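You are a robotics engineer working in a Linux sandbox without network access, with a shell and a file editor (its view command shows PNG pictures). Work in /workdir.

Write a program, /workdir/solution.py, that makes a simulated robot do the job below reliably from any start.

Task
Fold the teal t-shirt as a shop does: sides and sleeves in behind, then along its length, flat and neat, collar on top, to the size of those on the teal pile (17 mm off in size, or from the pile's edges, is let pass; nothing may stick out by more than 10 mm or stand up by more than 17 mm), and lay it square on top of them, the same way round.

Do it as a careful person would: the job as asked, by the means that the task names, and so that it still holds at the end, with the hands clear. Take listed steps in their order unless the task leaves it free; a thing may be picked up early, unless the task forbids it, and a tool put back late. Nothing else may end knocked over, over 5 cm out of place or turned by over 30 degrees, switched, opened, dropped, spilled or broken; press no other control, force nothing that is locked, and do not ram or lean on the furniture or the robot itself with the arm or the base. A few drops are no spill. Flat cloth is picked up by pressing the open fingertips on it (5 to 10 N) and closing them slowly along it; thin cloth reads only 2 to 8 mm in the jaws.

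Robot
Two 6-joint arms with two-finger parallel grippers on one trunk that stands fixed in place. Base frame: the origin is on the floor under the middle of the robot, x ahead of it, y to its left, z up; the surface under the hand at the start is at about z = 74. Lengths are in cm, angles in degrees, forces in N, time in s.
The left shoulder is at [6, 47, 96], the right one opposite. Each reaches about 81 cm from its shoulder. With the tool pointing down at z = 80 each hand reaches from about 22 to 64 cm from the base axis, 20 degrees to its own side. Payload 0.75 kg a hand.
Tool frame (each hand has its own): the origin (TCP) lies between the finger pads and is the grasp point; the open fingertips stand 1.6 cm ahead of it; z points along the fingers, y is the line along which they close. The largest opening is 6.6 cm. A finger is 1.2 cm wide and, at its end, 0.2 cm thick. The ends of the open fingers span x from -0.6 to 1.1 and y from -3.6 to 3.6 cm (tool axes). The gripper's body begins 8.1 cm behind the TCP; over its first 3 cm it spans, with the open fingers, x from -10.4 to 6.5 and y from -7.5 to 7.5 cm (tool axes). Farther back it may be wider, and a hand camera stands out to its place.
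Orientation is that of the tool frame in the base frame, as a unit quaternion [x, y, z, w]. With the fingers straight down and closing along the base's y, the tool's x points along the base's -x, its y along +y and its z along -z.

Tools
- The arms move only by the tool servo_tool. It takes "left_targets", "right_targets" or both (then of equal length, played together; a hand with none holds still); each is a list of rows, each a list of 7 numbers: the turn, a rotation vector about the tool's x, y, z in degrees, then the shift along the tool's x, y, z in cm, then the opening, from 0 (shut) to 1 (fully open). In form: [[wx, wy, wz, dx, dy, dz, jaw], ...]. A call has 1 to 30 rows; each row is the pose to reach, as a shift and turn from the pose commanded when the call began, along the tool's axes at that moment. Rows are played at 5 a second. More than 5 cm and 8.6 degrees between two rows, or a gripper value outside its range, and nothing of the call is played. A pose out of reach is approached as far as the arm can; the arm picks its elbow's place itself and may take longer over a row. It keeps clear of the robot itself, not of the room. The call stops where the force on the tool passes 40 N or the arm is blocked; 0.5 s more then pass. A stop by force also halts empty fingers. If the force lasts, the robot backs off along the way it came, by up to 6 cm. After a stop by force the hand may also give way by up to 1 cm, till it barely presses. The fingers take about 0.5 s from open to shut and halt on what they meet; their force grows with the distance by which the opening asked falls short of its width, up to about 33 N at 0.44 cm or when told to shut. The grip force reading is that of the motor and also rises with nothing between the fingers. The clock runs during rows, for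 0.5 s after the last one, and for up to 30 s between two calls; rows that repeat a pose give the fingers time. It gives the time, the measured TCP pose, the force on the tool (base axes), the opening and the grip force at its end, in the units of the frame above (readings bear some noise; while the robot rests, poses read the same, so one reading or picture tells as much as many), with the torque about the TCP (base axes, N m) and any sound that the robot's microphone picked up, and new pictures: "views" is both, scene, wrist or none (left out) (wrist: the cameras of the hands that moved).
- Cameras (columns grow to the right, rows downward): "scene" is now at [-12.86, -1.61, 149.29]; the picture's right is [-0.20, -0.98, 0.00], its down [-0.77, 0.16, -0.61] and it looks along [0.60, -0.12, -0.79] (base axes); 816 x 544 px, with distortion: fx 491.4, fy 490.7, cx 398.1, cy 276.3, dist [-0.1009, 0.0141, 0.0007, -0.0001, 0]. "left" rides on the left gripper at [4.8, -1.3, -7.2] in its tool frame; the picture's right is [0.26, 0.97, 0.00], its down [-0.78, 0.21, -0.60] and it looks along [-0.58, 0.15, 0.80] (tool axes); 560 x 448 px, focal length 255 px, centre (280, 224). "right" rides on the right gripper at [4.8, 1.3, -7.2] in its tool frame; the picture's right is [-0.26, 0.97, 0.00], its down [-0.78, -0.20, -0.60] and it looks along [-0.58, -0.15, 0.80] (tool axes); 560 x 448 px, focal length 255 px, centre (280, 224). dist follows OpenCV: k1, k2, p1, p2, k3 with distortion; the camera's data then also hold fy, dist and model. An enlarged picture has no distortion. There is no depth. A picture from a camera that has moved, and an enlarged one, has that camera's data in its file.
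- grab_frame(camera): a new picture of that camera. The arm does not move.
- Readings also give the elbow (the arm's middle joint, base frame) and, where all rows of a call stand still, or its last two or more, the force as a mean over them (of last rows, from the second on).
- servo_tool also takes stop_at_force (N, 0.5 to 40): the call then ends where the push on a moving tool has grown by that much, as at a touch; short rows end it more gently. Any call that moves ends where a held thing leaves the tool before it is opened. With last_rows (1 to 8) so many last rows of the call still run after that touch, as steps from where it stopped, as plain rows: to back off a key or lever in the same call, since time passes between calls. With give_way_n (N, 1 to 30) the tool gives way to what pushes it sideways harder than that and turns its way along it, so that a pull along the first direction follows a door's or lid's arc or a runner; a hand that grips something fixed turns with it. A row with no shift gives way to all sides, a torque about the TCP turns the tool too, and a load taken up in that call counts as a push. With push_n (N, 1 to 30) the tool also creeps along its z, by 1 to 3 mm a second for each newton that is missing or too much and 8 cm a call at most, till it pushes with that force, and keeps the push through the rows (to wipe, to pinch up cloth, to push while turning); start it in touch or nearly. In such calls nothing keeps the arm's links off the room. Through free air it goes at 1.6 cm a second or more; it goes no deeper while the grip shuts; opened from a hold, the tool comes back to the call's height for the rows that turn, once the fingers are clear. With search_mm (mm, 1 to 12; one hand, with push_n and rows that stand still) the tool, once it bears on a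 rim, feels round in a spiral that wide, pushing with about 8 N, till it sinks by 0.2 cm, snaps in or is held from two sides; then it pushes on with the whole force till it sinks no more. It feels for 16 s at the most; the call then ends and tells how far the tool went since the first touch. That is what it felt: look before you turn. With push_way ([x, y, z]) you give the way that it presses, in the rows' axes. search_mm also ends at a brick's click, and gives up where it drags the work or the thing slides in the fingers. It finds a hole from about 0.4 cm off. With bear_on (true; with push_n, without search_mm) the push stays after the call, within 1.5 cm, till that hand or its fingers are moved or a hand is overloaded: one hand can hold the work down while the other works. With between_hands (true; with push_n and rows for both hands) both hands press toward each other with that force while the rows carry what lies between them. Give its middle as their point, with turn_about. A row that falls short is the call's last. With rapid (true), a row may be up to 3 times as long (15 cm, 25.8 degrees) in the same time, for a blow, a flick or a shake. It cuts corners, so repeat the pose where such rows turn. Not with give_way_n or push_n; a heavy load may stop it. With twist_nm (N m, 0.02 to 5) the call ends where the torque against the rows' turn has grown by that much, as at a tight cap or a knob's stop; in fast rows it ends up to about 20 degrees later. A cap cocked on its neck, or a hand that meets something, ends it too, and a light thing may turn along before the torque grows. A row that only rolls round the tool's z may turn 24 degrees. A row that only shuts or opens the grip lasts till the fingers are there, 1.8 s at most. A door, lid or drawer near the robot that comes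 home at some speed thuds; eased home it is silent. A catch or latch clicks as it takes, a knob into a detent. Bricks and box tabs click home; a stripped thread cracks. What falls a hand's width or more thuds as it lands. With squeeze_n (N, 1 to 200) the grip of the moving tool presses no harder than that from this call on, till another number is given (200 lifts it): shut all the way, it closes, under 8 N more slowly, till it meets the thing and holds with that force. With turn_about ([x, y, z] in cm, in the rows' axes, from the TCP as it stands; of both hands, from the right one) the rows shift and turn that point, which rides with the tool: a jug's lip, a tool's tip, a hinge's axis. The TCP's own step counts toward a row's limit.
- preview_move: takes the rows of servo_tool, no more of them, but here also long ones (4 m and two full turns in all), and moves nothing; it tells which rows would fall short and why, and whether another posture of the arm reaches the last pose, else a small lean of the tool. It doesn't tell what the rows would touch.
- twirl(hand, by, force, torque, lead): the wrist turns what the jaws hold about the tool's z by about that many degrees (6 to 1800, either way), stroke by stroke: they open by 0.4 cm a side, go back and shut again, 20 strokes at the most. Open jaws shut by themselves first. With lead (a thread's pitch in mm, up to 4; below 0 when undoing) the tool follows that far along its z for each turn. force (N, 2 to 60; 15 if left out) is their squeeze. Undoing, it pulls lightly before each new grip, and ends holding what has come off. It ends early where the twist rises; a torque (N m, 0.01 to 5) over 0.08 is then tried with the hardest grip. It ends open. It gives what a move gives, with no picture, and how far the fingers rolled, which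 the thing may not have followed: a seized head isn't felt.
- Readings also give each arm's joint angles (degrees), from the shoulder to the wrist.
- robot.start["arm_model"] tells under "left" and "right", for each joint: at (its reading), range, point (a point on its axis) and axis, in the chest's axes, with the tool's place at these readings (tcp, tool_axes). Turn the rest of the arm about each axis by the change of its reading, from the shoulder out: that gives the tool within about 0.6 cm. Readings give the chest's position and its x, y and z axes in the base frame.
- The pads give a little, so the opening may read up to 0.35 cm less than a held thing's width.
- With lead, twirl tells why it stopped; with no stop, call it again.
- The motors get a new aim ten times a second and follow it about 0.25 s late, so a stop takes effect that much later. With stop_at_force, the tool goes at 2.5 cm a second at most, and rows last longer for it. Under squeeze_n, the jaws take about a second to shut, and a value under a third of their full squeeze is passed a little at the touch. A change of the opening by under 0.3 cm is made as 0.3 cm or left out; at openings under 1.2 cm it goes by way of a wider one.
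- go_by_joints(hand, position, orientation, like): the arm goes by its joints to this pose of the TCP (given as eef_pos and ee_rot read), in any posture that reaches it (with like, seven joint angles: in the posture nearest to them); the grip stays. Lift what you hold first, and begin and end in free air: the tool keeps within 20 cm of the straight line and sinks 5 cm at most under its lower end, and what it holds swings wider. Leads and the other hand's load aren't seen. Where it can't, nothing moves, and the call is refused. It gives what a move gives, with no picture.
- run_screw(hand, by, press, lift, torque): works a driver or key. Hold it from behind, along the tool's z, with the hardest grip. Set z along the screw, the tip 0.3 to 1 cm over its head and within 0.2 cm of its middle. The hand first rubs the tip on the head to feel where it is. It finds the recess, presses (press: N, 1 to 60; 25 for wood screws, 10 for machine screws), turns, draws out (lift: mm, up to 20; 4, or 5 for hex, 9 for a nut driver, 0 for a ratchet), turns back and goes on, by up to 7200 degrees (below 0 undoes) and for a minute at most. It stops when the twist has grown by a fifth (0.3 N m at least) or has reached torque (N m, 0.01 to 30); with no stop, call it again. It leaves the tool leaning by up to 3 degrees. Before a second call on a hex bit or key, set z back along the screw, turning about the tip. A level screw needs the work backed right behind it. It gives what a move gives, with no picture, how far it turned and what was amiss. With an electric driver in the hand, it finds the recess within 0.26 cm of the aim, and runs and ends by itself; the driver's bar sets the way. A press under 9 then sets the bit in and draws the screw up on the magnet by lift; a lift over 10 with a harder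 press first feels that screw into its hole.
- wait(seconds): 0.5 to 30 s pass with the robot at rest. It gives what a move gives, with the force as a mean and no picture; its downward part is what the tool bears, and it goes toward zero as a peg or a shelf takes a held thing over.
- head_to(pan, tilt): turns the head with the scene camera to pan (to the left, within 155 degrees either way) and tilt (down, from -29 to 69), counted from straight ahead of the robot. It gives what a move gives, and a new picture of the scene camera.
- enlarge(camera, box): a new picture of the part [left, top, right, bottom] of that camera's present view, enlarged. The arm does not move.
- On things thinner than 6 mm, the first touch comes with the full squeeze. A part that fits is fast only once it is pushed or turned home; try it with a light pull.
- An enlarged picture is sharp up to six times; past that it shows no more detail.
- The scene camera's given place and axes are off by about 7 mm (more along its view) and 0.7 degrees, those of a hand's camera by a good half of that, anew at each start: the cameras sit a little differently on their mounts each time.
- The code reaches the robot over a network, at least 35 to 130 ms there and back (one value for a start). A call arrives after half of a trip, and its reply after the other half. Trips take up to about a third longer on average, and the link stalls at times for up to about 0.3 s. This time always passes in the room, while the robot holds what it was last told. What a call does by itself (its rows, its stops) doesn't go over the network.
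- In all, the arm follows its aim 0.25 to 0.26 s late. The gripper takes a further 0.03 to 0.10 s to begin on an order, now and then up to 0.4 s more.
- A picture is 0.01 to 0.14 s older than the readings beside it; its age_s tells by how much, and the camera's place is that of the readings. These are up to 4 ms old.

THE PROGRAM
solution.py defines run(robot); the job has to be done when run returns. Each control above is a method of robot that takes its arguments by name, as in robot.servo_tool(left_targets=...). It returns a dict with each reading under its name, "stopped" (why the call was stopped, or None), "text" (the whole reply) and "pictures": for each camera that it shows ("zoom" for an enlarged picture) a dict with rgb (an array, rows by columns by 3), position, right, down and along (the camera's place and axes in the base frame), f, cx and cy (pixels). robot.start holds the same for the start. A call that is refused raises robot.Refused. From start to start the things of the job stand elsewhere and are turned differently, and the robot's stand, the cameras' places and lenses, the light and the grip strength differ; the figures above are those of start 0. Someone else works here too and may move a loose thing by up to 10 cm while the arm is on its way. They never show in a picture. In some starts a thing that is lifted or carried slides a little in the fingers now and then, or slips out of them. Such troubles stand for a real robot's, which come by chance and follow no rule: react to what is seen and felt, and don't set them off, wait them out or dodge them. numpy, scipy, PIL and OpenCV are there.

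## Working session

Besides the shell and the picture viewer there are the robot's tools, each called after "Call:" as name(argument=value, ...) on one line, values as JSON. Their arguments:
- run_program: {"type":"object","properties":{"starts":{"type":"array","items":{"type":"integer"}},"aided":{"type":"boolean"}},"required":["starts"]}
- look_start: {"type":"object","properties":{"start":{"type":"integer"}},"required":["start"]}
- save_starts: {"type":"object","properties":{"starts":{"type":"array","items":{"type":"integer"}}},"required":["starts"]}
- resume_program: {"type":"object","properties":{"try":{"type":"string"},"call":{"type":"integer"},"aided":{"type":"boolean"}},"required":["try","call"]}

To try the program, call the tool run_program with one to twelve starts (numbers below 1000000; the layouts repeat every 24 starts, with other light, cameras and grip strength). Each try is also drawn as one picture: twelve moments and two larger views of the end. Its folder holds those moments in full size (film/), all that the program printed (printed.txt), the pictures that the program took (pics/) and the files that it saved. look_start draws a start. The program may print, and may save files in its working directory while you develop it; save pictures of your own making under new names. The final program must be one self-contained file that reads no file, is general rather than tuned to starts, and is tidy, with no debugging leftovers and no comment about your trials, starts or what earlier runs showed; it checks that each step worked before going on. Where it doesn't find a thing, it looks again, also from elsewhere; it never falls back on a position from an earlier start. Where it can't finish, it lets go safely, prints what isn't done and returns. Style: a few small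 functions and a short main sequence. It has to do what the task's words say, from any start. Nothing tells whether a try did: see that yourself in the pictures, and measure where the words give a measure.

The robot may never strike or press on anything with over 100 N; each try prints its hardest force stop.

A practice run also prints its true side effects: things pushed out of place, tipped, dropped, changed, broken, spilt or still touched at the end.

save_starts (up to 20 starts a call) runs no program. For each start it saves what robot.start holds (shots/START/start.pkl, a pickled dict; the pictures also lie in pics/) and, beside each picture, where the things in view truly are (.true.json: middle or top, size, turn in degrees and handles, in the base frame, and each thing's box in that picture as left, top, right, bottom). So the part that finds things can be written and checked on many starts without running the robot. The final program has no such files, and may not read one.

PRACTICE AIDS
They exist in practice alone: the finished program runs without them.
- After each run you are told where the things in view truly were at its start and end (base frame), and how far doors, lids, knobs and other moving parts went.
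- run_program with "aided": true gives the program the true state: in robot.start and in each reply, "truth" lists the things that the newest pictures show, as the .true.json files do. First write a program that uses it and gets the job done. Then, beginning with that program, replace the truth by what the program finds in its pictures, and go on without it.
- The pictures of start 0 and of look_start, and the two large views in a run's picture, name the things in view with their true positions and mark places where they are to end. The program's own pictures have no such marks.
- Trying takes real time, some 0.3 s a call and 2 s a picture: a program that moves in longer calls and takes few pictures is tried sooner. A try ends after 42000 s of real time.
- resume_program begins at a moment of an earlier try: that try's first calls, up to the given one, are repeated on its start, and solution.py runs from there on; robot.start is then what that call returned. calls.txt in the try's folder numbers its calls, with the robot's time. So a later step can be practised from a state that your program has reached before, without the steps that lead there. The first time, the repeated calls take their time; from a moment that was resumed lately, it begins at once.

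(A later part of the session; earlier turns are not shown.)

```bash
cd /workdir; wc -l dev/main.py; sed -n 1,420p dev/main.py
```

```text
1144 dev/main.py
"""Folds the teal t-shirt as a shop does and lays it square on the teal pile."""
import cv2
import numpy as np
from scipy.ndimage import map_coordinates, maximum_filter1d
from scipy.optimize import least_squares
from scipy.spatial.transform import Rotation

TABLE = 74.0
SHOULDER = {"left": np.array([6.0, 47.0, 96.0]), "right": np.array([6.0, -47.0, 96.0])}
PARK = {"left": (24, 64, 112), "right": (24, -64, 112)}
HAND, TIP, JAW, REACH, FAST = 20.0, 1.6, 6.6, 58.5, 9.0
SCALE, FAR, NEAR, LEFT, RIGHT = 10, 92, 18, 66, -70
UP = np.array([0.0, 0.0, 1.0])
SIDE = {"left": 1, "right": -1}


class Trouble(Exception):
    """A step did not work out."""


def need(fine, otherwise):
    if not fine:
        raise Trouble(otherwise)


# ---------------------------------------------------------------- geometry

def norm(v):
    return np.linalg.norm(v, axis=-1)


def unit(v):
    return np.asarray(v, float) / (norm(v) + 1e-9)


def way(degrees):
    return np.array([np.cos(np.radians(degrees)), np.sin(np.radians(degrees))])


def angle(v):
    return np.degrees(np.arctan2(v[1], v[0]))


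def wrap(degrees, period=360):
    return (degrees + period / 2) % period - period / 2


def at(xy, height):
    return np.array([xy[0], xy[1], TABLE + height])


def turn(axis, degrees):
    return Rotation.from_rotvec(np.asarray(axis, float) * degrees, degrees=True).as_matrix()


def tool(yaw, lean=0.0):
    """Fingers down, closing across the direction yaw and leaning toward it."""
    return turn(UP, yaw) @ turn([0, -1, 0], lean) @ np.diag([-1.0, 1.0, -1.0])


def bearing(hand, p):
    return angle(np.asarray(p)[:2] - SHOULDER[hand][:2])


def within_reach(hand, tip, R):
    """The pose nearest to the one asked for that the arm reaches, by leaning the tool outward."""
    out = tip - SHOULDER[hand]
    far = min(norm(out), REACH + HAND + TIP - 0.3)
    out = unit(out)
    need = np.arccos(np.clip((far ** 2 + (HAND + TIP) ** 2 - REACH ** 2) / (2 * far * (HAND + TIP)), -1, 1))
    excess = np.arccos(np.clip(out @ R[:, 2], -1, 1)) - need
    if excess > 0:
        R = turn(unit(np.cross(R[:, 2], out)), np.degrees(excess)) @ R
    return SHOULDER[hand] + far * out, R


def leg(hand, start, goal):
    """The poses from one waypoint to the next, as a function of the fraction covered."""
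    p, (q, Q) = start[0], within_reach(hand, np.asarray(goal[0], float), goal[1])
    R, Q = turn(UP, -bearing(hand, p)) @ start[1], turn(UP, -bearing(hand, q)) @ Q
    spin = Rotation.from_matrix(R.T @ Q).as_rotvec(degrees=True)

    def pose(t):
        place = p + (q - p) * t
        return *within_reach(hand, place, turn(UP, bearing(hand, place)) @ R @ turn(spin, t)), goal[2]
    return pose


def give(hand, place, force):
    """How far the soft joints yield to a force on the fingertips."""
    out = np.append(place[:2] - SHOULDER[hand][:2], 0)
    axes = np.array([unit(out), np.cross(UP, unit(out)), UP])
    return axes @ force * [1 / 12, out @ out / 18000, out @ out / 40000] @ axes


def tilted(R, toward, degrees):
    """The orientation with the wrist leaning toward a direction, so that the fingers trail."""
    return turn(np.append(way(toward + 90), 0), degrees) @ R


def pinch_pose(hand, xy, out, tilt=0.0, facing=None, least=0):
    """A reachable orientation that closes nearly along the direction out, and the direction that it gets.

    The fingertips are level but for the tilt, which lowers the one on that side."""
    options = []
    for yaw in bearing(hand, xy) + np.arange(-88, 89, 2):
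        closing = out + wrap(yaw + 90 - out, 180)
        for lean in range(least, 46, 2):
            R = tilted(tool(yaw, lean), closing, tilt)
            if norm(at(xy, 0) - (HAND + TIP) * R[:, 2] - SHOULDER[hand]) < REACH - 0.4:
                backward = facing is not None and abs(wrap(closing + facing - yaw)) > 90
                options.append((abs(closing - out) + lean + 4 * max(0, lean - 28), R @ turn(UP, 180 * backward), closing))
                break
    need(options, "the cloth is out of reach")
    return min(options, key=lambda o: o[0])[1:]


# -------------------------------------------------------------------- arms

class Arms:
    """Moves the fingertips along waypoints (place, orientation, opening) in the base frame."""

    def __init__(self, robot):
        self.robot, self.reply = robot, robot.start
        self.offset = {h: np.zeros(3) for h in SHOULDER}
        self.aim = {h: (*self.pose(h), float(self.opening(h) > 1.5)) for h in SHOULDER}
        self.astray, self.closing = set(), {}

    def pose(self, hand):
        R = Rotation.from_quat(self.reply[hand + "_ee_rot"]).as_matrix()
        return self.reply[hand + "_eef_pos"] + TIP * R[:, 2] + self.offset[hand], R

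    def place(self, hand):
        return self.aim[hand][0][:2]

    def opening(self, hand):
        return self.reply[hand + "_opening"]

    def holds(self, hand):
        return self.aim[hand][2] == 0 and self.opening(hand) > 0.06

    def sample(self, paths, step):
        """Rows along the waypoints, each as long as the step and the servo allow."""
        rows, ts, most = [self.aim], np.linspace(0, 1, 41), max(7.6, 1.7 * step)
        for goals in zip(*paths.values()):
            legs = {h: leg(h, rows[-1][h], goal) for h, goal in zip(paths, goals)}
            cost = np.max([[max(norm(q - TIP * Q[:, 2] - p + TIP * R[:, 2]) / step,
                                np.degrees(Rotation.from_matrix(R.T @ Q).magnitude()) / most)
                            for (p, R, _), (q, Q, _) in zip(poses, poses[1:])]
                           for poses in ([pose(t) for t in ts] for pose in legs.values())], 0)
            spent = np.append(0, np.cumsum(cost + 1e-9))
            for t in np.interp(np.linspace(0, spent[-1], int(np.ceil(spent[-1])) + 1)[1:], spent, ts):
                rows.append({h: pose(t) for h, pose in legs.items()})
        return rows[1:]

    def move(self, paths, step=4.4, **options):
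        """Plays the paths together; tells whether they ran to their end."""
        rows = self.sample(paths, step)
        for i in range(0, len(rows), 30):
            targets = {}
            for h in paths:
                p, R, _ = self.aim[h]
                targets[h + "_targets"] = [
                    [*Rotation.from_matrix(R.T @ Q).as_rotvec(degrees=True).tolist(),
                     *(R.T @ (q - TIP * Q[:, 2] - p + TIP * R[:, 2])).tolist(), float(jaw)]
                    for q, Q, jaw in (row[h] for row in rows[i:i + 30])]
            self.reply = self.robot.servo_tool(**targets, rapid=step > 4.5, **options)
            self.aim.update(rows[i:i + 30][-1])
            log("move", self, paths)
            if self.reply["stopped"] or "short by" in self.reply["text"]:
                missed = any(norm(self.pose(h)[0] - self.aim[h][0]) > 4 for h in paths)
                self.aim.update({h: (*self.pose(h), self.aim[h][2]) for h in paths})
                self.astray.update(paths)
                if self.reply["stopped"] or missed:
                    return False
        return True

    def shifted(self, hand, by, jaw=None):
        p, R, now = self.aim[hand]
        return p + by, R, now if jaw is None else jaw

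    def settle(self, *hands):
        """Makes up for the distance by which the hands trail their aims."""
        self.move({h: [self.shifted(h, np.clip(self.aim[h][0] - self.pose(h)[0], -1.5, 1.5))] for h in hands})

    def park(self, *hands):
        """Takes the open hands out of the picture, by the joints where the aim is no longer known."""
        home = {h: (np.array(PARK[h], float), tool(bearing(h, PARK[h])), 1) for h in hands}
        rise = {h: (at(self.place(h), max(self.aim[h][0][2] - TABLE, 18)), self.aim[h][1], 1) for h in hands}
        self.move({h: [rise[h], home[h]] for h in hands}, step=FAST)
        for h in self.astray & set(hands):
            p, R, _ = home[h]
            try:
                self.reply = self.robot.go_by_joints(hand=h, position=(p - TIP * R[:, 2] - self.offset[h]).tolist(),
                                                     orientation=Rotation.from_matrix(R).as_quat().tolist())
            except self.robot.Refused:
                log("REFUSED park")
                continue
            self.aim[h] = home[h]
            self.astray.discard(h)

    def press(self, poses, force):
        """Sets the fingertips down at each hand's waypoint and presses them on with about that force."""
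        self.move({h: [(at(self.place(h), max(self.aim[h][0][2] - TABLE, 14)), self.aim[h][1], jaw),
                       (p + 13 * UP, R, jaw), (p + 8 * UP, R, jaw)] for h, (p, R, jaw) in poses.items()}, step=FAST)
        self.move({h: [(p + height * UP, R, jaw) for height in (4.5, 2.6, 1.8)] for h, (p, R, jaw) in poses.items()})
        soft = {h: give(h, p, UP)[2] for h, (p, _, _) in poses.items()}
        lag = {h: np.clip(self.pose(h)[0] - self.aim[h][0], [-2, -2, -2], [2, 2, 0.9]) for h in poses}
        self.move({h: [(p - lag[h] - force * soft[h] * UP, R, jaw)] for h, (p, R, jaw) in poses.items()}, step=1.8)
        for _ in range(3):
            lack = {h: force - self.reply[h + "_ft_force"][2] for h in poses}
            light = {h: [self.shifted(h, -(0.2 + min(lack[h], 6) * soft[h]) * UP)] for h in poses if lack[h] > 2.5}
            if light:
                self.move(light)

    def pinch(self, spots, force, opening=4.6, floor=0.0):
        """Pinches the cloth up between fingers that close on each hand's (place, direction)."""
        poses = {}
        for h, (xy, closing) in spots.items():
            R, self.closing[h] = pinch_pose(h, xy, closing)
            poses[h] = at(xy, floor + 0.25 + 1.1 * norm(R[:2, 2])), R, opening / JAW
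        self.press(poses, force)
        self.move({h: [self.shifted(h, 0, 0)] for h in spots})
        self.raise_grip({h: pose[0] for h, pose in poses.items()})

    def gather(self, spots, force, opening=4.8, tilt=0.0, floor=0.0, facing=None, leans=None):
        """Takes all layers of an edge: a finger pins each hand's place, the other sweeps in from its direction."""
        poses, sweep = {}, {}
        for h, (xy, out) in spots.items():
            R, self.closing[h] = pinch_pose(h, xy + way(out) * opening / 2, out, tilt, facing, leans[h] if leans else 0)
            sweep[h] = opening / 2 * np.sign(R[:2, 1] @ way(out))
            poses[h] = at(xy, floor + 0.3 + 1.1 * abs(R[2, 0])) + sweep[h] * R[:, 1], R, opening / JAW
        self.press(poses, force)
        self.move({h: [self.shifted(h, -t * sweep[h] * self.aim[h][1][:, 1] - give(h, self.aim[h][0], 4 * np.append(
            way(self.closing[h]), 0)), opening / JAW * jaw) for t, jaw in ((0.2, 0.9), (0.5, 0.6), (0.8, 0.28), (0.9, 0))]
            for h in spots})
        self.raise_grip({h: at(xy, floor + 0.5) for h, (xy, _) in spots.items()})

    def raise_grip(self, places):
        self.move({h: [(p + height * UP, self.aim[h][1], 0) for height in (1.0, 2.5)] for h, p in places.items()})

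    def carry(self, paths, step=4.4):
        """Plays the paths with cloth in the hands, and makes sure that it is still there."""
        need(self.move(paths, step) and all(map(self.holds, paths)), "the cloth slipped out, or an arm was stopped")

    def release(self, *hands, toward=None, stroke=3.0):
        """Lets go and leaves; a held edge is stroked over in the direction given for its hand."""
        on = {h: np.append(way(toward[h]), 0) if h in (toward or {}) else np.zeros(3) for h in hands}
        self.move({h: [self.shifted(h, by, 0.45) for by in (0, 0.1 * on[h], stroke / 2 * on[h], stroke * on[h] + UP,
                                                          stroke * on[h] + 7 * UP)] for h in hands})
        self.park(*hands)

    def upright(self, hand, xy, spin=0.0, toward=0.0, lean=0.0):
        """The hand's orientation at xy, turned by spin, and leaning toward a direction as far as it may."""
        yaw, ahead = angle(self.aim[hand][1][:2, 1]) - 90 + spin, bearing(hand, xy)
        lean = np.clip(min(norm(xy - SHOULDER[hand][:2]) / 2.2, 2.8 * (xy[0] - 25)), 0, lean)
        return tilted(tool(ahead + np.clip(wrap(yaw - ahead), -145, 145)), toward, lean)


# ------------------------------------------------------------------ camera

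def project(picture, points):
    seen = (np.asarray(points, float) - picture["position"]) @ np.array(
        [picture["right"], picture["down"], picture["along"]]).T
    x, y = seen[..., 0] / seen[..., 2], seen[..., 1] / seen[..., 2]
    k1, k2 = picture.get("dist", (0, 0))[:2]
    r = x * x + y * y
    gain = picture["f"] * (1 + k1 * r + k2 * r * r)
    return np.stack([gain * x + picture["cx"], gain * y + picture["cy"]], -1)


def corrected(picture, error):
    axes = np.array([picture["right"], picture["down"], picture["along"]])
    right, down, along = Rotation.from_rotvec(error[:3], degrees=True).as_matrix() @ axes
    return dict(picture, position=picture["position"] + error[3:6] @ axes, right=right, down=down, along=along)


def teal(rgb):
    r, g, b = cv2.GaussianBlur(rgb, (3, 3), 0).astype(np.float32).transpose(2, 0, 1)
    return ((g + b) * 0.39 - r > 4) & (b > 0.7 * g) & (b < 1.25 * g)


def to_table(pixels):
    return np.array([FAR, LEFT]) - np.asarray(pixels, float)[..., ::-1] / SCALE


def to_map(xy):
    return (np.array([FAR, LEFT]) - np.asarray(xy, float))[..., ::-1] * SCALE


FINGER = np.array([(0, 3.35, 0), (0, 3.45, 0)] + [(x, y, -5) for x in (-2.7, 0.9) for y in (3.35, 5.7)])


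def find_fingers(picture, middle, R):
    """How clearly the two dark wedges of the open fingers show, and the pixel half way between their tips."""
    light = np.log(np.maximum(picture["rgb"].max(2), 150 * teal(picture["rgb"])) + 10, dtype=np.float32)
    shape, near = np.zeros((2, *light.shape), np.uint8)
    for side in (-1, 1):
        corners = np.int32(project(picture, middle + (FINGER * [1, side, 1]) @ R.T).round())
        cv2.fillConvexPoly(shape, cv2.convexHull(corners), 1)
        cv2.circle(near, corners[0], int(picture["f"] / 60), 1, -1)
    near &= cv2.dilate(shape, np.ones((19, 19)))
    x, y, w, h = cv2.boundingRect(near)
    kernel = np.float32((near > shape) / np.sum(near > shape) - (near & shape) / np.sum(near & shape))
    _, contrast, _, place = cv2.minMaxLoc(cv2.matchTemplate(light, kernel[y:y + h, x:x + w], cv2.TM_CCORR))
    return contrast, *(project(picture, middle) + place - [x, y])


class Eye:
    """The head camera, matched to the arms by looking at their fingertips."""

    def __init__(self, robot):
        self.robot, self.error, self.pan = robot, np.zeros(12), None
        self.turn_to(0)

    def turn_to(self, pan):
        if pan != self.pan:
            self.pan, self.scene = pan, self.robot.head_to(pan=pan, tilt=50)["pictures"]["scene"]

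    def picture(self, points):
        """An enlarged picture that takes in these points."""
        pixels = project(corrected(self.scene, self.error), points)
        box = np.clip([pixels.min(0), pixels.max(0)], 0, self.scene["rgb"].shape[1::-1]).ravel()
        reply = self.robot.enlarge(camera="scene", box=box.tolist())
        self.reply = reply  # dev
        return corrected(reply["pictures"]["zoom"], self.error)

    def views(self):
        """The table from straight above, SCALE pixels to the centimetre: seen straight ahead, then from other sides."""
        xy = to_table(np.stack(np.meshgrid(np.arange((LEFT - RIGHT) * SCALE), np.arange((FAR - NEAR) * SCALE)), -1))
        for pan in (0, -20, 20):
            self.turn_to(pan)
            picture = self.picture([at((x, y), 0) for x in (22, 88) for y in (-62, 62)])
            pixels = project(picture, np.dstack([xy, np.full(xy.shape[:2], TABLE + 0.3)])).astype(np.float32)
            yield cv2.remap(picture["rgb"], pixels[..., 0], pixels[..., 1], cv2.INTER_LINEAR)

    def raised(self, outline, height):
        """Where an outline in such a view truly lies if it is that high above the table."""
        camera = corrected(self.scene, self.error)["position"]
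        return outline + (camera[:2] - outline) * (height - 0.3) / (camera[2] - TABLE)

    def sight(self, arms, hand, xy):
        """Holds the fingertips over a place; gives where they are read to be, their picture and their pixel in it."""
        R = tool(angle(np.subtract(xy, self.scene["position"][:2])))
        arms.move({hand: [(at(xy, height), R, 1) for height in (15, 10, 10)]})
        p, R = arms.pose(hand)
        middle = p + 0.9 * R[:, 0]
        picture = self.picture([p + [a, b, c] for a in (-4, 4) for b in (-9, 9) for c in (0, 3)])
        _, *pixel = max(find_fingers(picture, middle, R @ turn([a, 0, c], 4)) for a in (-1, 0, 1) for c in (-1, 0, 1))
        return hand, middle, picture, pixel

    def calibrate(self, arms):
        """Finds by how much the camera and each hand are off their readings."""
        sights = []
        for hand, places in (("left", [(33, 42), (60, 44), (52, 19), (33, 20), (35, 7)]),
                             ("right", [(31, 0), (45, -9), (56, -24), (38, -38)])):
            sights += [self.sight(arms, hand, xy) for xy in places]
            arms.park(hand)

        def gaps(e):
            return np.array([(project(corrected(picture, e), middle + (e[6:9] if hand == "left" else e[9:])) - pixel)
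                             * 90 / picture["f"] for hand, middle, picture, pixel in sights])

        for loss in ("soft_l1", "cauchy"):
            self.error = least_squares(lambda e: np.append(gaps(e) / 0.15, e / np.repeat([0.9, 0.9, 0.4, 0.4], 3)),
                                       self.error, loss=loss, f_scale=1.5).x
        dump("cal", sights, self.error, gaps(self.error))
        log("cal", self.error, norm(gaps(self.error)))
        need(np.sum(norm(gaps(self.error)) < 0.6) > 5, "the fingertips cannot be made out")
        for hand, offset in (("left", self.error[6:9]), ("right", self.error[9:])):
            arms.offset[hand] = offset * [1, 1, 0]
            arms.aim[hand] = arms.shifted(hand, arms.offset[hand])


def outlines(mask, least=60):
    mask = cv2.morphologyEx(mask.astype(np.uint8), cv2.MORPH_OPEN, np.ones((5, 5)))
    found = cv2.findContours(mask, cv2.RETR_EXTERNAL, cv2.CHAIN_APPROX_NONE)[0]
    return [to_table(c[:, 0]) for c in sorted(found, key=cv2.contourArea, reverse=True)
            if cv2.contourArea(c) > least * SCALE ** 2]


def area(outline):
    return cv2.contourArea(np.float32(outline))


def filled(outline, grow=0.0):
    mask = np.zeros(((FAR - NEAR) * SCALE, (LEFT - RIGHT) * SCALE), np.uint8)
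    pixels = [np.int32(np.round(to_map(outline)))]
    cv2.fillPoly(mask, pixels, 1)
    if grow:
        cv2.polylines(mask, pixels, True, 1, int(2 * grow * SCALE))
    return mask > 0


def squareness(outline):
    return area(outline) / np.prod(cv2.minAreaRect(np.float32(outline))[1])


def pieces(mask):
    """The outlines of the teal things, even where two of them touch."""
    parts = outlines(mask, 150)
    if len(parts) == 1:
        mask = filled(parts[0])
        depth = cv2.distanceTransform(mask.astype(np.uint8), cv2.DIST_L2, 5)
        for core in np.arange(1, 9, 0.25):
            cores = outlines(depth > core * SCALE, 2)
            if len(cores) > 1:
                a, b = (cv2.distanceTransform(np.uint8(~filled(c)), cv2.DIST_L2, 5) for c in cores[:2])
                parts = outlines(mask & (a < b))[:1] + outlines(mask & (a > b))[:1]
                break
    return parts


def inward(outline, point):
    return unit(outline[norm(outline - point) < 4.5].mean(0) - point)


# ------------------------------------------------------------------- shirt

HALF = np.array([(0, -1.0), (2.8, -0.7), (5, 0), (6, -1.1), (14, -3.7), (20, -7.2), (25.2, -10.6), (19.8, -19.3),
```

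```bash
cd /workdir; sed -n 420,830p dev/main.py
```

```text
HALF = np.array([(0, -1.0), (2.8, -0.7), (5, 0), (6, -1.1), (14, -3.7), (20, -7.2), (25.2, -10.6), (19.8, -19.3),
                 (16.4, -17.7), (16.3, -43.5), (0, -43.5)])
WIDTH, LENGTH, PILE, LADEN, FRONT = 18.6, 22.4, 4.2, 9.4, 0.031


def along(half, step=0.5):
    """Evenly spaced points round a shape given by its right half, and its outward normals there."""
    polygon, points, normals = np.vstack([half, half[-2:0:-1] * [-1, 1]]), [], []
    for a, b in zip(polygon, np.roll(polygon, -1, 0)):
        count = max(1, int(norm(b - a) / step))
        points.extend(a + (b - a) * (np.arange(count)[:, None] + 0.5) / count)
        normals.extend([way(angle(b - a) + 90)] * count)
    return np.array(points), np.array(normals)


EDGE, NORMALS = along(HALF)
YOKE = (EDGE[:, 1] > -9) & (EDGE[:, 0] > -8) & (EDGE[:, 0] < 14)
SLEEVE = (EDGE[:, 1] > -19.4) & (EDGE[:, 0] > 16.5) & (NORMALS[:, 0] > 0)
CORNER = norm(EDGE - HALF[-2]) < 10


class Frame:
    """Places on a flat thing: across it to the right, and along it toward its collar."""

    def __init__(self, origin, heading):
        self.origin, self.heading = np.array(origin, float), heading
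        self.axes = np.array([way(heading - 90), way(heading)])

    def __call__(self, *place):
        return self.origin + np.squeeze(place) @ self.axes

    def local(self, xy):
        return (xy - self.origin) @ self.axes.T


def edge_distance(outline):
    """Distance from the outline, negative inside, as a function of places on the table."""
    mask = np.uint8(filled(outline))
    field = (cv2.distanceTransform(1 - mask, cv2.DIST_L2, 5) - cv2.distanceTransform(mask, cv2.DIST_L2, 5)) / SCALE
    return lambda xy: map_coordinates(field, np.moveaxis(to_map(xy), -1, 0)[::-1], order=1, mode="nearest")


def refit(outline, frame, points, normals):
    """The frame moved so that these points of the shape lie on the outline, and which of them then do."""
    distance = edge_distance(outline)

    def gaps(frame):
        place, out = frame(points), 0.5 * normals @ frame.axes
        return np.where(distance(place + out) - distance(place - out) > 0.6, distance(place), 9)

    for slack in (2.5, 1.5, 1.0):
        near = points[np.abs(gaps(frame)) < slack]
        if len(near) > 5:
            start = np.array([*frame.origin, frame.heading])
            best = least_squares(lambda v: np.append(distance(Frame(v[:2], v[2])(near)), 0.1 * (v - start)), start,
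                                 loss="soft_l1", f_scale=0.3, diff_step=1e-3).x
            frame = Frame(best[:2], best[2])
    return frame, np.abs(gaps(frame)) < 0.9


def match(outline, part, guess, shift, spin):
    """The frame near the guess in which this part of the shirt's edge follows the outline, and the share that does."""
    points, normals, distance = EDGE[part], NORMALS[part], edge_distance(outline)
    anchor = points[norm(points - points.mean(0)).argmin()]
    away = norm(outline[::4] - guess(anchor))
    places, best = outline[::4][away < max(shift, away.min() + 1)], (np.inf,)
    for heading in guess.heading + np.arange(-spin, spin + 1, 3):
        frame = Frame((0, 0), heading)
        cost = sum(np.minimum(abs(distance(places[:, None] + frame(points - depth * normals - anchor)) + depth), 1.2)
                   for depth in (0, 1.2)).mean(1)
        if cost.min() < best[0]:
            best = cost.min(), Frame(places[cost.argmin()] - frame(anchor), heading)
    frame, on_edge = refit(outline, best[1], points, normals)
    return frame, on_edge.mean()


def neckline(view, frame):
    """How clearly the seam of the deep neckline, which only the front has, can be followed round the collar."""
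    t, r = np.meshgrid(np.linspace(0, 1.15, 23), np.arange(3.4, 7.9, 0.1), indexing="ij")
    pixels = to_map(frame(np.dstack([r * np.sin(t), -1.2 - r * np.cos(t)])))
    grey = map_coordinates(np.log(cv2.GaussianBlur(view[..., 1:].mean(2), (0, 0), 0.8) + 5), pixels.T[::-1], order=1).T
    dark = np.clip(np.minimum(grey[:, 6:], grey[:, :-6]) - grey[:, 3:-3], -0.08, 0.08)
    best = np.zeros_like(dark[0])
    for ray in dark:
        best = ray + maximum_filter1d(best, 3)
    return best.max() / len(dark)


def rim(local, across):
    """How far a shape reaches forward at these places across it."""
    return np.array([max(local[abs(local[:, 0] - u) < 0.3, 1], default=0) for u in across])


def rectangle(outline, heading=None):
    """The middle of a folded shirt, headed as near to the heading as it lies, or else toward its collar's notch."""
    middle, _, side = cv2.minAreaRect(np.float32(outline))
    if heading is not None:
        return Frame(middle, heading + wrap(side - heading, 90))

    def notch(frame):
        ends = rim(frame.local(outline), np.arange(-7, 7.1, 0.5))
        return min(ends[:9].max(), ends[-9:].max()) - ends[10:19].min()
    return max((Frame(middle, wrap(side + 90 * k)) for k in range(4)), key=notch)


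class FlatShirt:
    """How the yoke, the far sleeve and the far hem corner of a spread shirt lie."""

    def __init__(self, view, outline):
        whole, _ = match(outline, YOKE | SLEEVE, Frame((43, 41), 84), 16, 24)
        self.top, top = match(outline, YOKE, whole, 4, 9)
        self.low, low = match(outline, CORNER, whole, 16, 39)
        self.sleeve, sleeve = match(outline, SLEEVE, self.top, 7, 21)
        corner = self.top.local(self.low(HALF[-2]))
        self.outline, self.face_up = outline, neckline(view, self.top) > FRONT
        self.spread = top > 0.72 and low > 0.72 and norm(corner - HALF[-2]) < 15 and corner[1] < -35.5
        self.neat = (min(top, low, sleeve) > 0.8 and abs(self.low.heading - self.top.heading) < 6.5
                     and corner[1] < -41.9 and area(outline) > 1040 and self.top.local(outline)[:, 0].min() > -12.5)
        log("flat", self.top.origin, np.array([self.top.heading, self.low.heading, self.sleeve.heading, top, low, sleeve]), corner - HALF[-2], "face %.3f" % neckline(view, self.top), "umin %.1f" % self.top.local(outline)[:, 0].min(), self.spread, self.neat)


def breadth(local, side, rows):
    """How far a shape reaches out to one side at these places along it."""
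    return rim(local[:, ::-1] * [1, side], rows)


class Strip:
    """The shirt with both sides folded in: its frame, which begins at the collar, and its size."""

    def __init__(self, outline, heading):
        frame = Frame(outline.mean(0), heading)
        for _ in range(2):
            local = frame.local(outline)
            rows = np.arange(local[:, 1].min() + 3.5, local[:, 1].max() - 4)
            (b, near), (c, far) = (np.polyfit(rows, side * breadth(local, side, rows), 1) for side in (-1, 1))
            frame = Frame(frame((near + far) / 2, 0), frame.heading - np.degrees(np.arctan((b + c) / 2)))
        self.frame = Frame(frame(0, frame.local(outline)[:, 1].max()), frame.heading)
        self.local = local = self.frame.local(outline)
        self.width, self.length = far - near, np.median(rim(-local, np.arange(-6, 7)))
        bulge = abs(local[:, 0]) - self.width / 2 - 0.7 * ((local[:, 0] > 0) & (local[:, 1] > -10))
        self.neat = 17 < self.width < 20.2 and self.length > 41.3 and bulge.max() < 1.6
        log("strip", self.frame.origin, np.array([self.frame.heading, self.length, self.width, bulge.max()]), self.neat, breadth(local, -1, -np.arange(3, 43, 3)).round(1), breadth(local, 1, -np.arange(3, 43, 3)).round(1))

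    def collar_end(self):
        """Points on the outline of the collar end, and their outward normals."""
        points = self.local[::5]
        normals = (np.roll(points, -2, 0) - np.roll(points, 2, 0))[:, ::-1] * [1, -1]
        normals *= np.sign(np.sum(normals * (points - points.mean(0)))) / (norm(normals)[:, None] + 1e-9)
        return points[points[:, 1] > -11], normals[points[:, 1] > -11]


# ------------------------------------------------------------------- scene

class Scene:
    """The arms, the camera, and the shirt and the pile as they were last seen."""

    def __init__(self, robot, arms):
        self.arms, self.eye, self.height = arms, Eye(robot), PILE
        self.eye.calibrate(arms)
        for view in self.eye.views():
            found = sorted(pieces(teal(view))[:2], key=squareness)
            if len(found) == 2:
                self.shirt, self.pile_outline = found
                self.pile = self.home = rectangle(self.eye.raised(self.pile_outline, PILE / 2))
                dump("start", view, found, self.eye.error, self.eye.scene["position"], self.eye.reply.get("truth"), robot.start.get("truth"))
                log("home", self.home.origin, self.home.heading, self.eye.error)
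                return
        raise Trouble("the shirt and the pile cannot be told apart")

    def spot_pile(self, mask, guess, square):
        """Takes note of the pile if it shows whole near the guess."""
        for seen in outlines(mask, 360):
            outline = self.eye.raised(seen, self.height / 2)
            frame = rectangle(outline, guess.heading if self.height > PILE else None)
            log("  pile?", frame.origin, np.array([frame.heading, area(outline), squareness(outline)]))
            if area(outline) < 370 + 35 * self.height and squareness(outline) > square:
                if norm(frame.origin - guess.origin) < 15 or self.height == PILE and squareness(outline) > 0.88:
                    self.pile, self.pile_outline = frame, seen
                    return True
        return False

    def find_pile(self, guess):
        for view in self.eye.views():
            mask = teal(view)
            if (self.spot_pile(mask, guess, 0.8 if self.height == PILE else 0.68)
                    or self.spot_pile(mask & ~filled(self.shirt, 0.8), guess, 0.75)):
                return self.pile
        raise Trouble("the pile cannot be made out")

    def look(self, height=0.3):
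        """The outline of the shirt beside the pile. The pile's place follows where someone else puts it."""
        for self.view in self.eye.views():
            mask, was = teal(self.view), self.pile
            if not self.arms.holds("right") and self.spot_pile(mask, was, 0.87) and was is self.home:
                self.home = self.pile
            if norm(self.pile.origin - was.origin) > 1.5: log("PILE MOVED", self.pile.origin - was.origin)  # dev
            mask &= ~filled(self.pile_outline, 0.7)
            mask &= ~filled(self.pile_outline, 3) | (cv2.morphologyEx(np.uint8(mask), cv2.MORPH_OPEN, np.ones((18, 18))) > 0)
            for self.shirt in outlines(mask)[:1]:
                note(self)  # dev
                return self.eye.raised(self.shirt, height)
        raise Trouble("the shirt cannot be seen")

    def look_at_both(self):
        """The outline of the pile together with the shirt that lies on it."""
        for self.view in self.eye.views():
            for self.shirt in sorted(outlines(teal(self.view), 300), key=lambda o: norm(o - self.pile.origin).min())[:1]:
                note(self)  # dev
                return self.eye.raised(self.shirt, 0.6)
        raise Trouble("the shirt cannot be seen")

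    def take(self, grip, spots, **options):
        """Grips the shirt at each hand's (place, direction); after a miss, deeper and more firmly."""
        for force in (7, 9.5, 12):
            grip(spots, force, **options)
            spots = {h: (xy + unit(self.shirt.mean(0) - xy), closing)
                     for h, (xy, closing) in spots.items() if not self.arms.holds(h)}
            if not spots:
                return
            log("MISS", list(spots))
            self.arms.move({h: [self.arms.shifted(h, by * UP, 0.7) for by in (0, 6)] for h in spots})
        raise Trouble("the fingers miss the cloth")


# -------------------------------------------------------------------- pile

ASIDE, STATION, CLEAR = Frame((42, -22), -89), Frame((38.8, -9.2), -89), np.array([44, -33])


def slide(arms, start, goal):
    """Presses the right hand's open fingertips on the bare pile and leads it to the goal; tells how far it got.

    The pile follows a turn of the wrist only while it slides, so a short way gets loops."""
    spin, gap, toward = goal.heading - start.heading, goal.origin - start.origin, angle(CLEAR - start.origin)
    far = max(start, goal, key=lambda frame: norm(frame.origin - SHOULDER["right"][:2]))
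    inside = SHOULDER["right"][:2] - far.origin
    spot = far.local(far.origin + np.clip(norm(inside) - 54, 0, 6) * unit(inside))
    yaw = bearing("right", start.origin + gap / 2) - spin / 2
    loops = np.ceil(max(0, abs(spin) / 2 - norm(gap)) / 25)

    def frame(t):
        bulge = 4 * (way(toward) - way(toward + 360 * loops * t))
        return Frame(start.origin + t * gap + bulge, start.heading + t * spin)

    def waypoint(t, lag):
        return at(frame(t)(spot), PILE) + lag, tool(yaw + t * spin), 1.0

    arms.press({"right": (*within_reach("right", *waypoint(0, 0)[:2]), 1.0)}, 11)
    lag = arms.aim["right"][0] - waypoint(0, 0)[0]
    stages = int(np.ceil((norm(gap) + 25 * loops + abs(spin) / 8) / 8))
    for stage in range(stages):
        lag -= 0.5 * np.clip(11 - arms.reply["right_ft_force"][2], -8, 8) * give("right", arms.aim["right"][0], UP)
        if not arms.move({"right": [waypoint((stage + k / 4) / stages, lag) for k in (1, 2, 3, 4)]}, step=2.6):
            break
    arms.move({"right": [arms.shifted("right", by * UP) for by in (2, 7)]})
    arms.park("right")
    return frame((stage + 1) / stages)


def slide_pile(scene, goal, cm, degrees):
    """Slides the bare pile to within so much of the goal."""
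    for left in range(6, -1, -1):
        pile = scene.find_pile(scene.pile)
        gap, spin = goal.origin - pile.origin, wrap(goal.heading - pile.heading)
        log("pile", pile.origin, round(pile.heading, 1), "off", gap, round(spin, 1))
        if norm(gap) < cm and abs(spin) < degrees:
            return
        need(left, "the pile does not slide")
        spin *= 1.15 * (abs(spin) > degrees / 2)
        scene.pile = slide(scene.arms, pile, Frame(goal.origin + 0.3 * unit(gap), pile.heading + spin))


PUSHES = np.array([(hand, face, ahead, curve) for hand in (-1, 1) for face in (0, 90, 180, 270)
                   for ahead in (2.5, 4, 6, 8, 10, 12, 15, 18, 22) for curve in (-2.7, -2.2, -1.1, 0, 1.1, 2.2, 2.7)
                   if face % 180 or abs(curve) < 2.5]).T


def pushed(middle, heading, push, t, back=0.0):
    """The pile's middle and heading part way through a push, and the fingertips' place; places are complex numbers.

    A push is the hand's side, the direction on the pile, the length, and the turn for each centimetre."""
    _, face, ahead, curve = push
    depth = np.where(face % 180, WIDTH, LENGTH) / 2 + 0.4 - 0.8 * np.cos(np.radians(face))
    lever = np.where(face % 180, 1.75, 2.15) * curve
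    half_way, now = (np.exp(1j * np.radians(heading + face + k * t * ahead * curve)) for k in (0.5, 1))
    middle = middle + t * ahead * half_way
    return middle, heading + t * ahead * curve, middle - now * (depth + back + 1j * lever)


def possible(middle, heading):
    """Which pushes keep the pile on the free table, and let the hand lean away from the shirt on it."""
    fine = True
    for t, back in ((0, 3), (0, 0), (0.5, 0), (1, 0)):
        there, turned, tips = pushed(middle, heading, PUSHES, t, back)
        toward, axis = np.exp(1j * np.radians(turned + PUSHES[1])), np.exp(1j * np.radians(turned))
        out = (tips - 6 - 47j * PUSHES[0]) / toward
        wrist = out - np.clip(out.real, 4 - 2 * back, 11) - 1j * np.clip(out.imag, -4.2, 4.2)
        fine &= (abs(wrist) < REACH - 0.4) & (tips.real > 26.5 + (3 - back) * np.maximum(toward.real, 0))
        fine &= (there.real - 11.4 * abs(axis.real) - 9.4 * abs(axis.imag) > 23.5) & (there.imag > -48) | (t == 0)
    return fine


def plan_push(pile, goal):
    """The first of the fewest pushes that bring the pile near the goal, if any do.

    It aims a little toward the clear middle, where the pile can be pushed from every side."""
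    aim = complex(*goal.origin + min(0.16 * norm(CLEAR - goal.origin), 1.8) * unit(CLEAR - goal.origin))

    def cost(middle, heading):
        return np.maximum(abs(middle - aim), 1) + 0.25 * np.maximum(abs(heading - goal.heading) - 11, 0)

    middle, heading, first = np.array([complex(*pile.origin)]), np.array([pile.heading]), None
    best = cost(middle, heading)[0] - 0.3, None
    for count in range(5):
        origin, choice = np.nonzero(possible(middle[:, None], heading[:, None]))
        middle, heading, _ = pushed(middle[origin], heading[origin], PUSHES[:, choice], 1)
        first, costs = first[origin] if count else choice, cost(middle, heading) + 2.2 * count
        order = np.argsort(costs)
        cells = np.round(np.c_[middle.real / 3, middle.imag / 3, heading / 12][order]) @ [1e4, 1e2, 1]
        keep = order[np.sort(np.unique(cells, return_index=True)[1])[:400]]
        if len(keep) and costs[keep[0]] < best[0]:
            best = costs[keep[0]], PUSHES[:, first[keep[0]]]
        middle, heading, first = middle[keep], heading[keep], first[keep]
    return best[1]


def pushing_pose(hand, xy, toward, facing):
    """A waypoint for a push low on the pile: both fingertips square to it, the wrist well behind them."""
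    best = np.clip(3 * (xy[0] - 26) / max(way(toward)[0], 0.1), 0, 18)
    lean, roll = (a.ravel() for a in np.meshgrid(np.arange(-36, 37, 2), np.arange(-24, 25)))
    wrist = xy + (HAND + TIP) * np.sin(np.radians(np.c_[-lean, roll * way(lean)[0]])) @ [way(toward), way(toward + 90)]
    short = np.maximum(norm(wrist - SHOULDER[hand][:2]) - REACH + 0.4, 0)
    k = np.argmin(abs(lean - best) + 12 * np.maximum(min(best, 10) - lean, 0) + 3 * abs(roll) + 100 * short)
    R = tilted(tilted(tool(toward + facing), toward + 180, lean[k]), toward + 90, roll[k])
    height = np.interp(norm(xy - SHOULDER[hand][:2]), (30, 50), (1.0, 0.1))
    return at(xy, height + 2.8 * abs(R[2, 1]) + 0.6 * abs(R[2, 0])), R, 0.85


def push_pile(arms, pile, push):
    """Makes the push with open fingers, and tells where the pile should then lie."""
    hand = "left" if push[0] > 0 else "right"
    stages = [pushed(complex(*pile.origin), pile.heading, push, t, back)
              for t, back in ((0, 3.5), (0, 1.5), *((t, 0) for t in np.linspace(0, 1, 6)), (1, 2.5))]
    tips = [(np.array([tip.real, tip.imag]), heading + push[1]) for _, heading, tip in stages]
    facing = 180 * (abs(wrap(tips[5][1] - bearing(hand, tips[5][0]))) > 90)
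    path = [pushing_pose(hand, xy, toward, facing) for xy, toward in tips]
    p, R, jaw = path[0]
    arms.move({hand: [(p + 18 * UP, R, jaw), (p + 10 * UP, R, jaw)]}, step=FAST)
    whole = arms.move({hand: path[:2]}, step=3) and arms.move({hand: path[2:-1]}, step=2.6)
    arms.move({hand: [path[-1] if whole else arms.shifted(hand, 0)]})
    arms.park(hand)
    middle, heading, _ = stages[-1 if whole else 4]
    return Frame((middle.real, middle.imag), heading)


def push_pile_home(scene):
    """Pushes the pile back to its place by its sides, so that the shirt on it is not touched."""
    for left in range(12, -1, -1):
        pile, home = scene.find_pile(scene.pile), scene.home
        off = max(norm(pile.origin - home.origin) / 2.8, abs(pile.heading - home.heading) / 18)
        push = plan_push(pile, home) if off > 1 and left else None
        log("pile", pile.origin, round(pile.heading, 1), "off %.2f" % off, push)
        verdict(scene, None)  # dev
        if push is None:
            return need(off < 1.5, "the pile is not back in its place")
        scene.pile = push_pile(scene.arms, pile, push)
        log("expect", scene.pile.origin, round(scene.pile.heading, 1))


# --------------------------------------------------------------- spreading

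def end_of(outline, hand, score):
    """A spot for a pinch across that end of the cloth which scores highest of those in the hand's reach."""
    within = (norm(outline - SHOULDER[hand][:2]) < 72) & (outline[:, 0] > 25.5)
    end = outline[np.where(within, score, -np.inf).argmax()]
    into = inward(outline, end)
    return np.maximum(end + 2.6 * into, [26.5, -np.inf]), angle(into) + 90


def drag(arms, start, end):
    """Lets the shirt hang from the left hand over the start and lays it out from there to the end."""
    top = at(start, 54), tool(bearing("left", start), 45), 0
    low = end - 8 * unit(np.subtract(end, start))
    arms.carry({"left": [arms.shifted("left", 12 * UP), top, top]})
    arms.carry({"left": [(at(low, 6), tool(bearing("left", low), 10), 0), (at(end, 2.5), tool(bearing("left", end)), 0)]})


def lay(arms, top, end, height, span, drop):
    """Lets the shirt hang between both hands and lays it down toward the robot, its other face up.

    Top and end are the right hand's x and y, and the direction to the left hand."""
    top, end, was = np.array(top, float), np.array(end, float), angle(arms.place("left") - arms.place("right"))
    log("span", span, norm(arms.place("left") - arms.place("right")))

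    def pose(hand, t, z):
        *right, line = top + t * (end - top)
        xy = right + span * way(line) * (hand == "left")
        return at(xy, z), arms.upright(hand, xy, wrap(line - was), line + 90, 18), 0

    up = {h: [arms.shifted(h, 10 * UP)] + 2 * [pose(h, 0, height)] for h in SIDE}
    down = {h: [pose(h, 0.04, height - drop), pose(h, 0.86, 4.5), pose(h, 1, 1.5)] for h in SIDE}
    arms.carry(up)
    arms.carry(down, 3.6)


def draw_out(scene, spot, floor=0.0):
    """Pinches the shirt at a spot and draws it out on the left of the table, that spot toward the right."""
    scene.take(scene.arms.pinch, {"left": spot}, floor=floor)
    drag(scene.arms, (62, 50), (31, 10))
    scene.height = PILE
    scene.arms.release("left")
```

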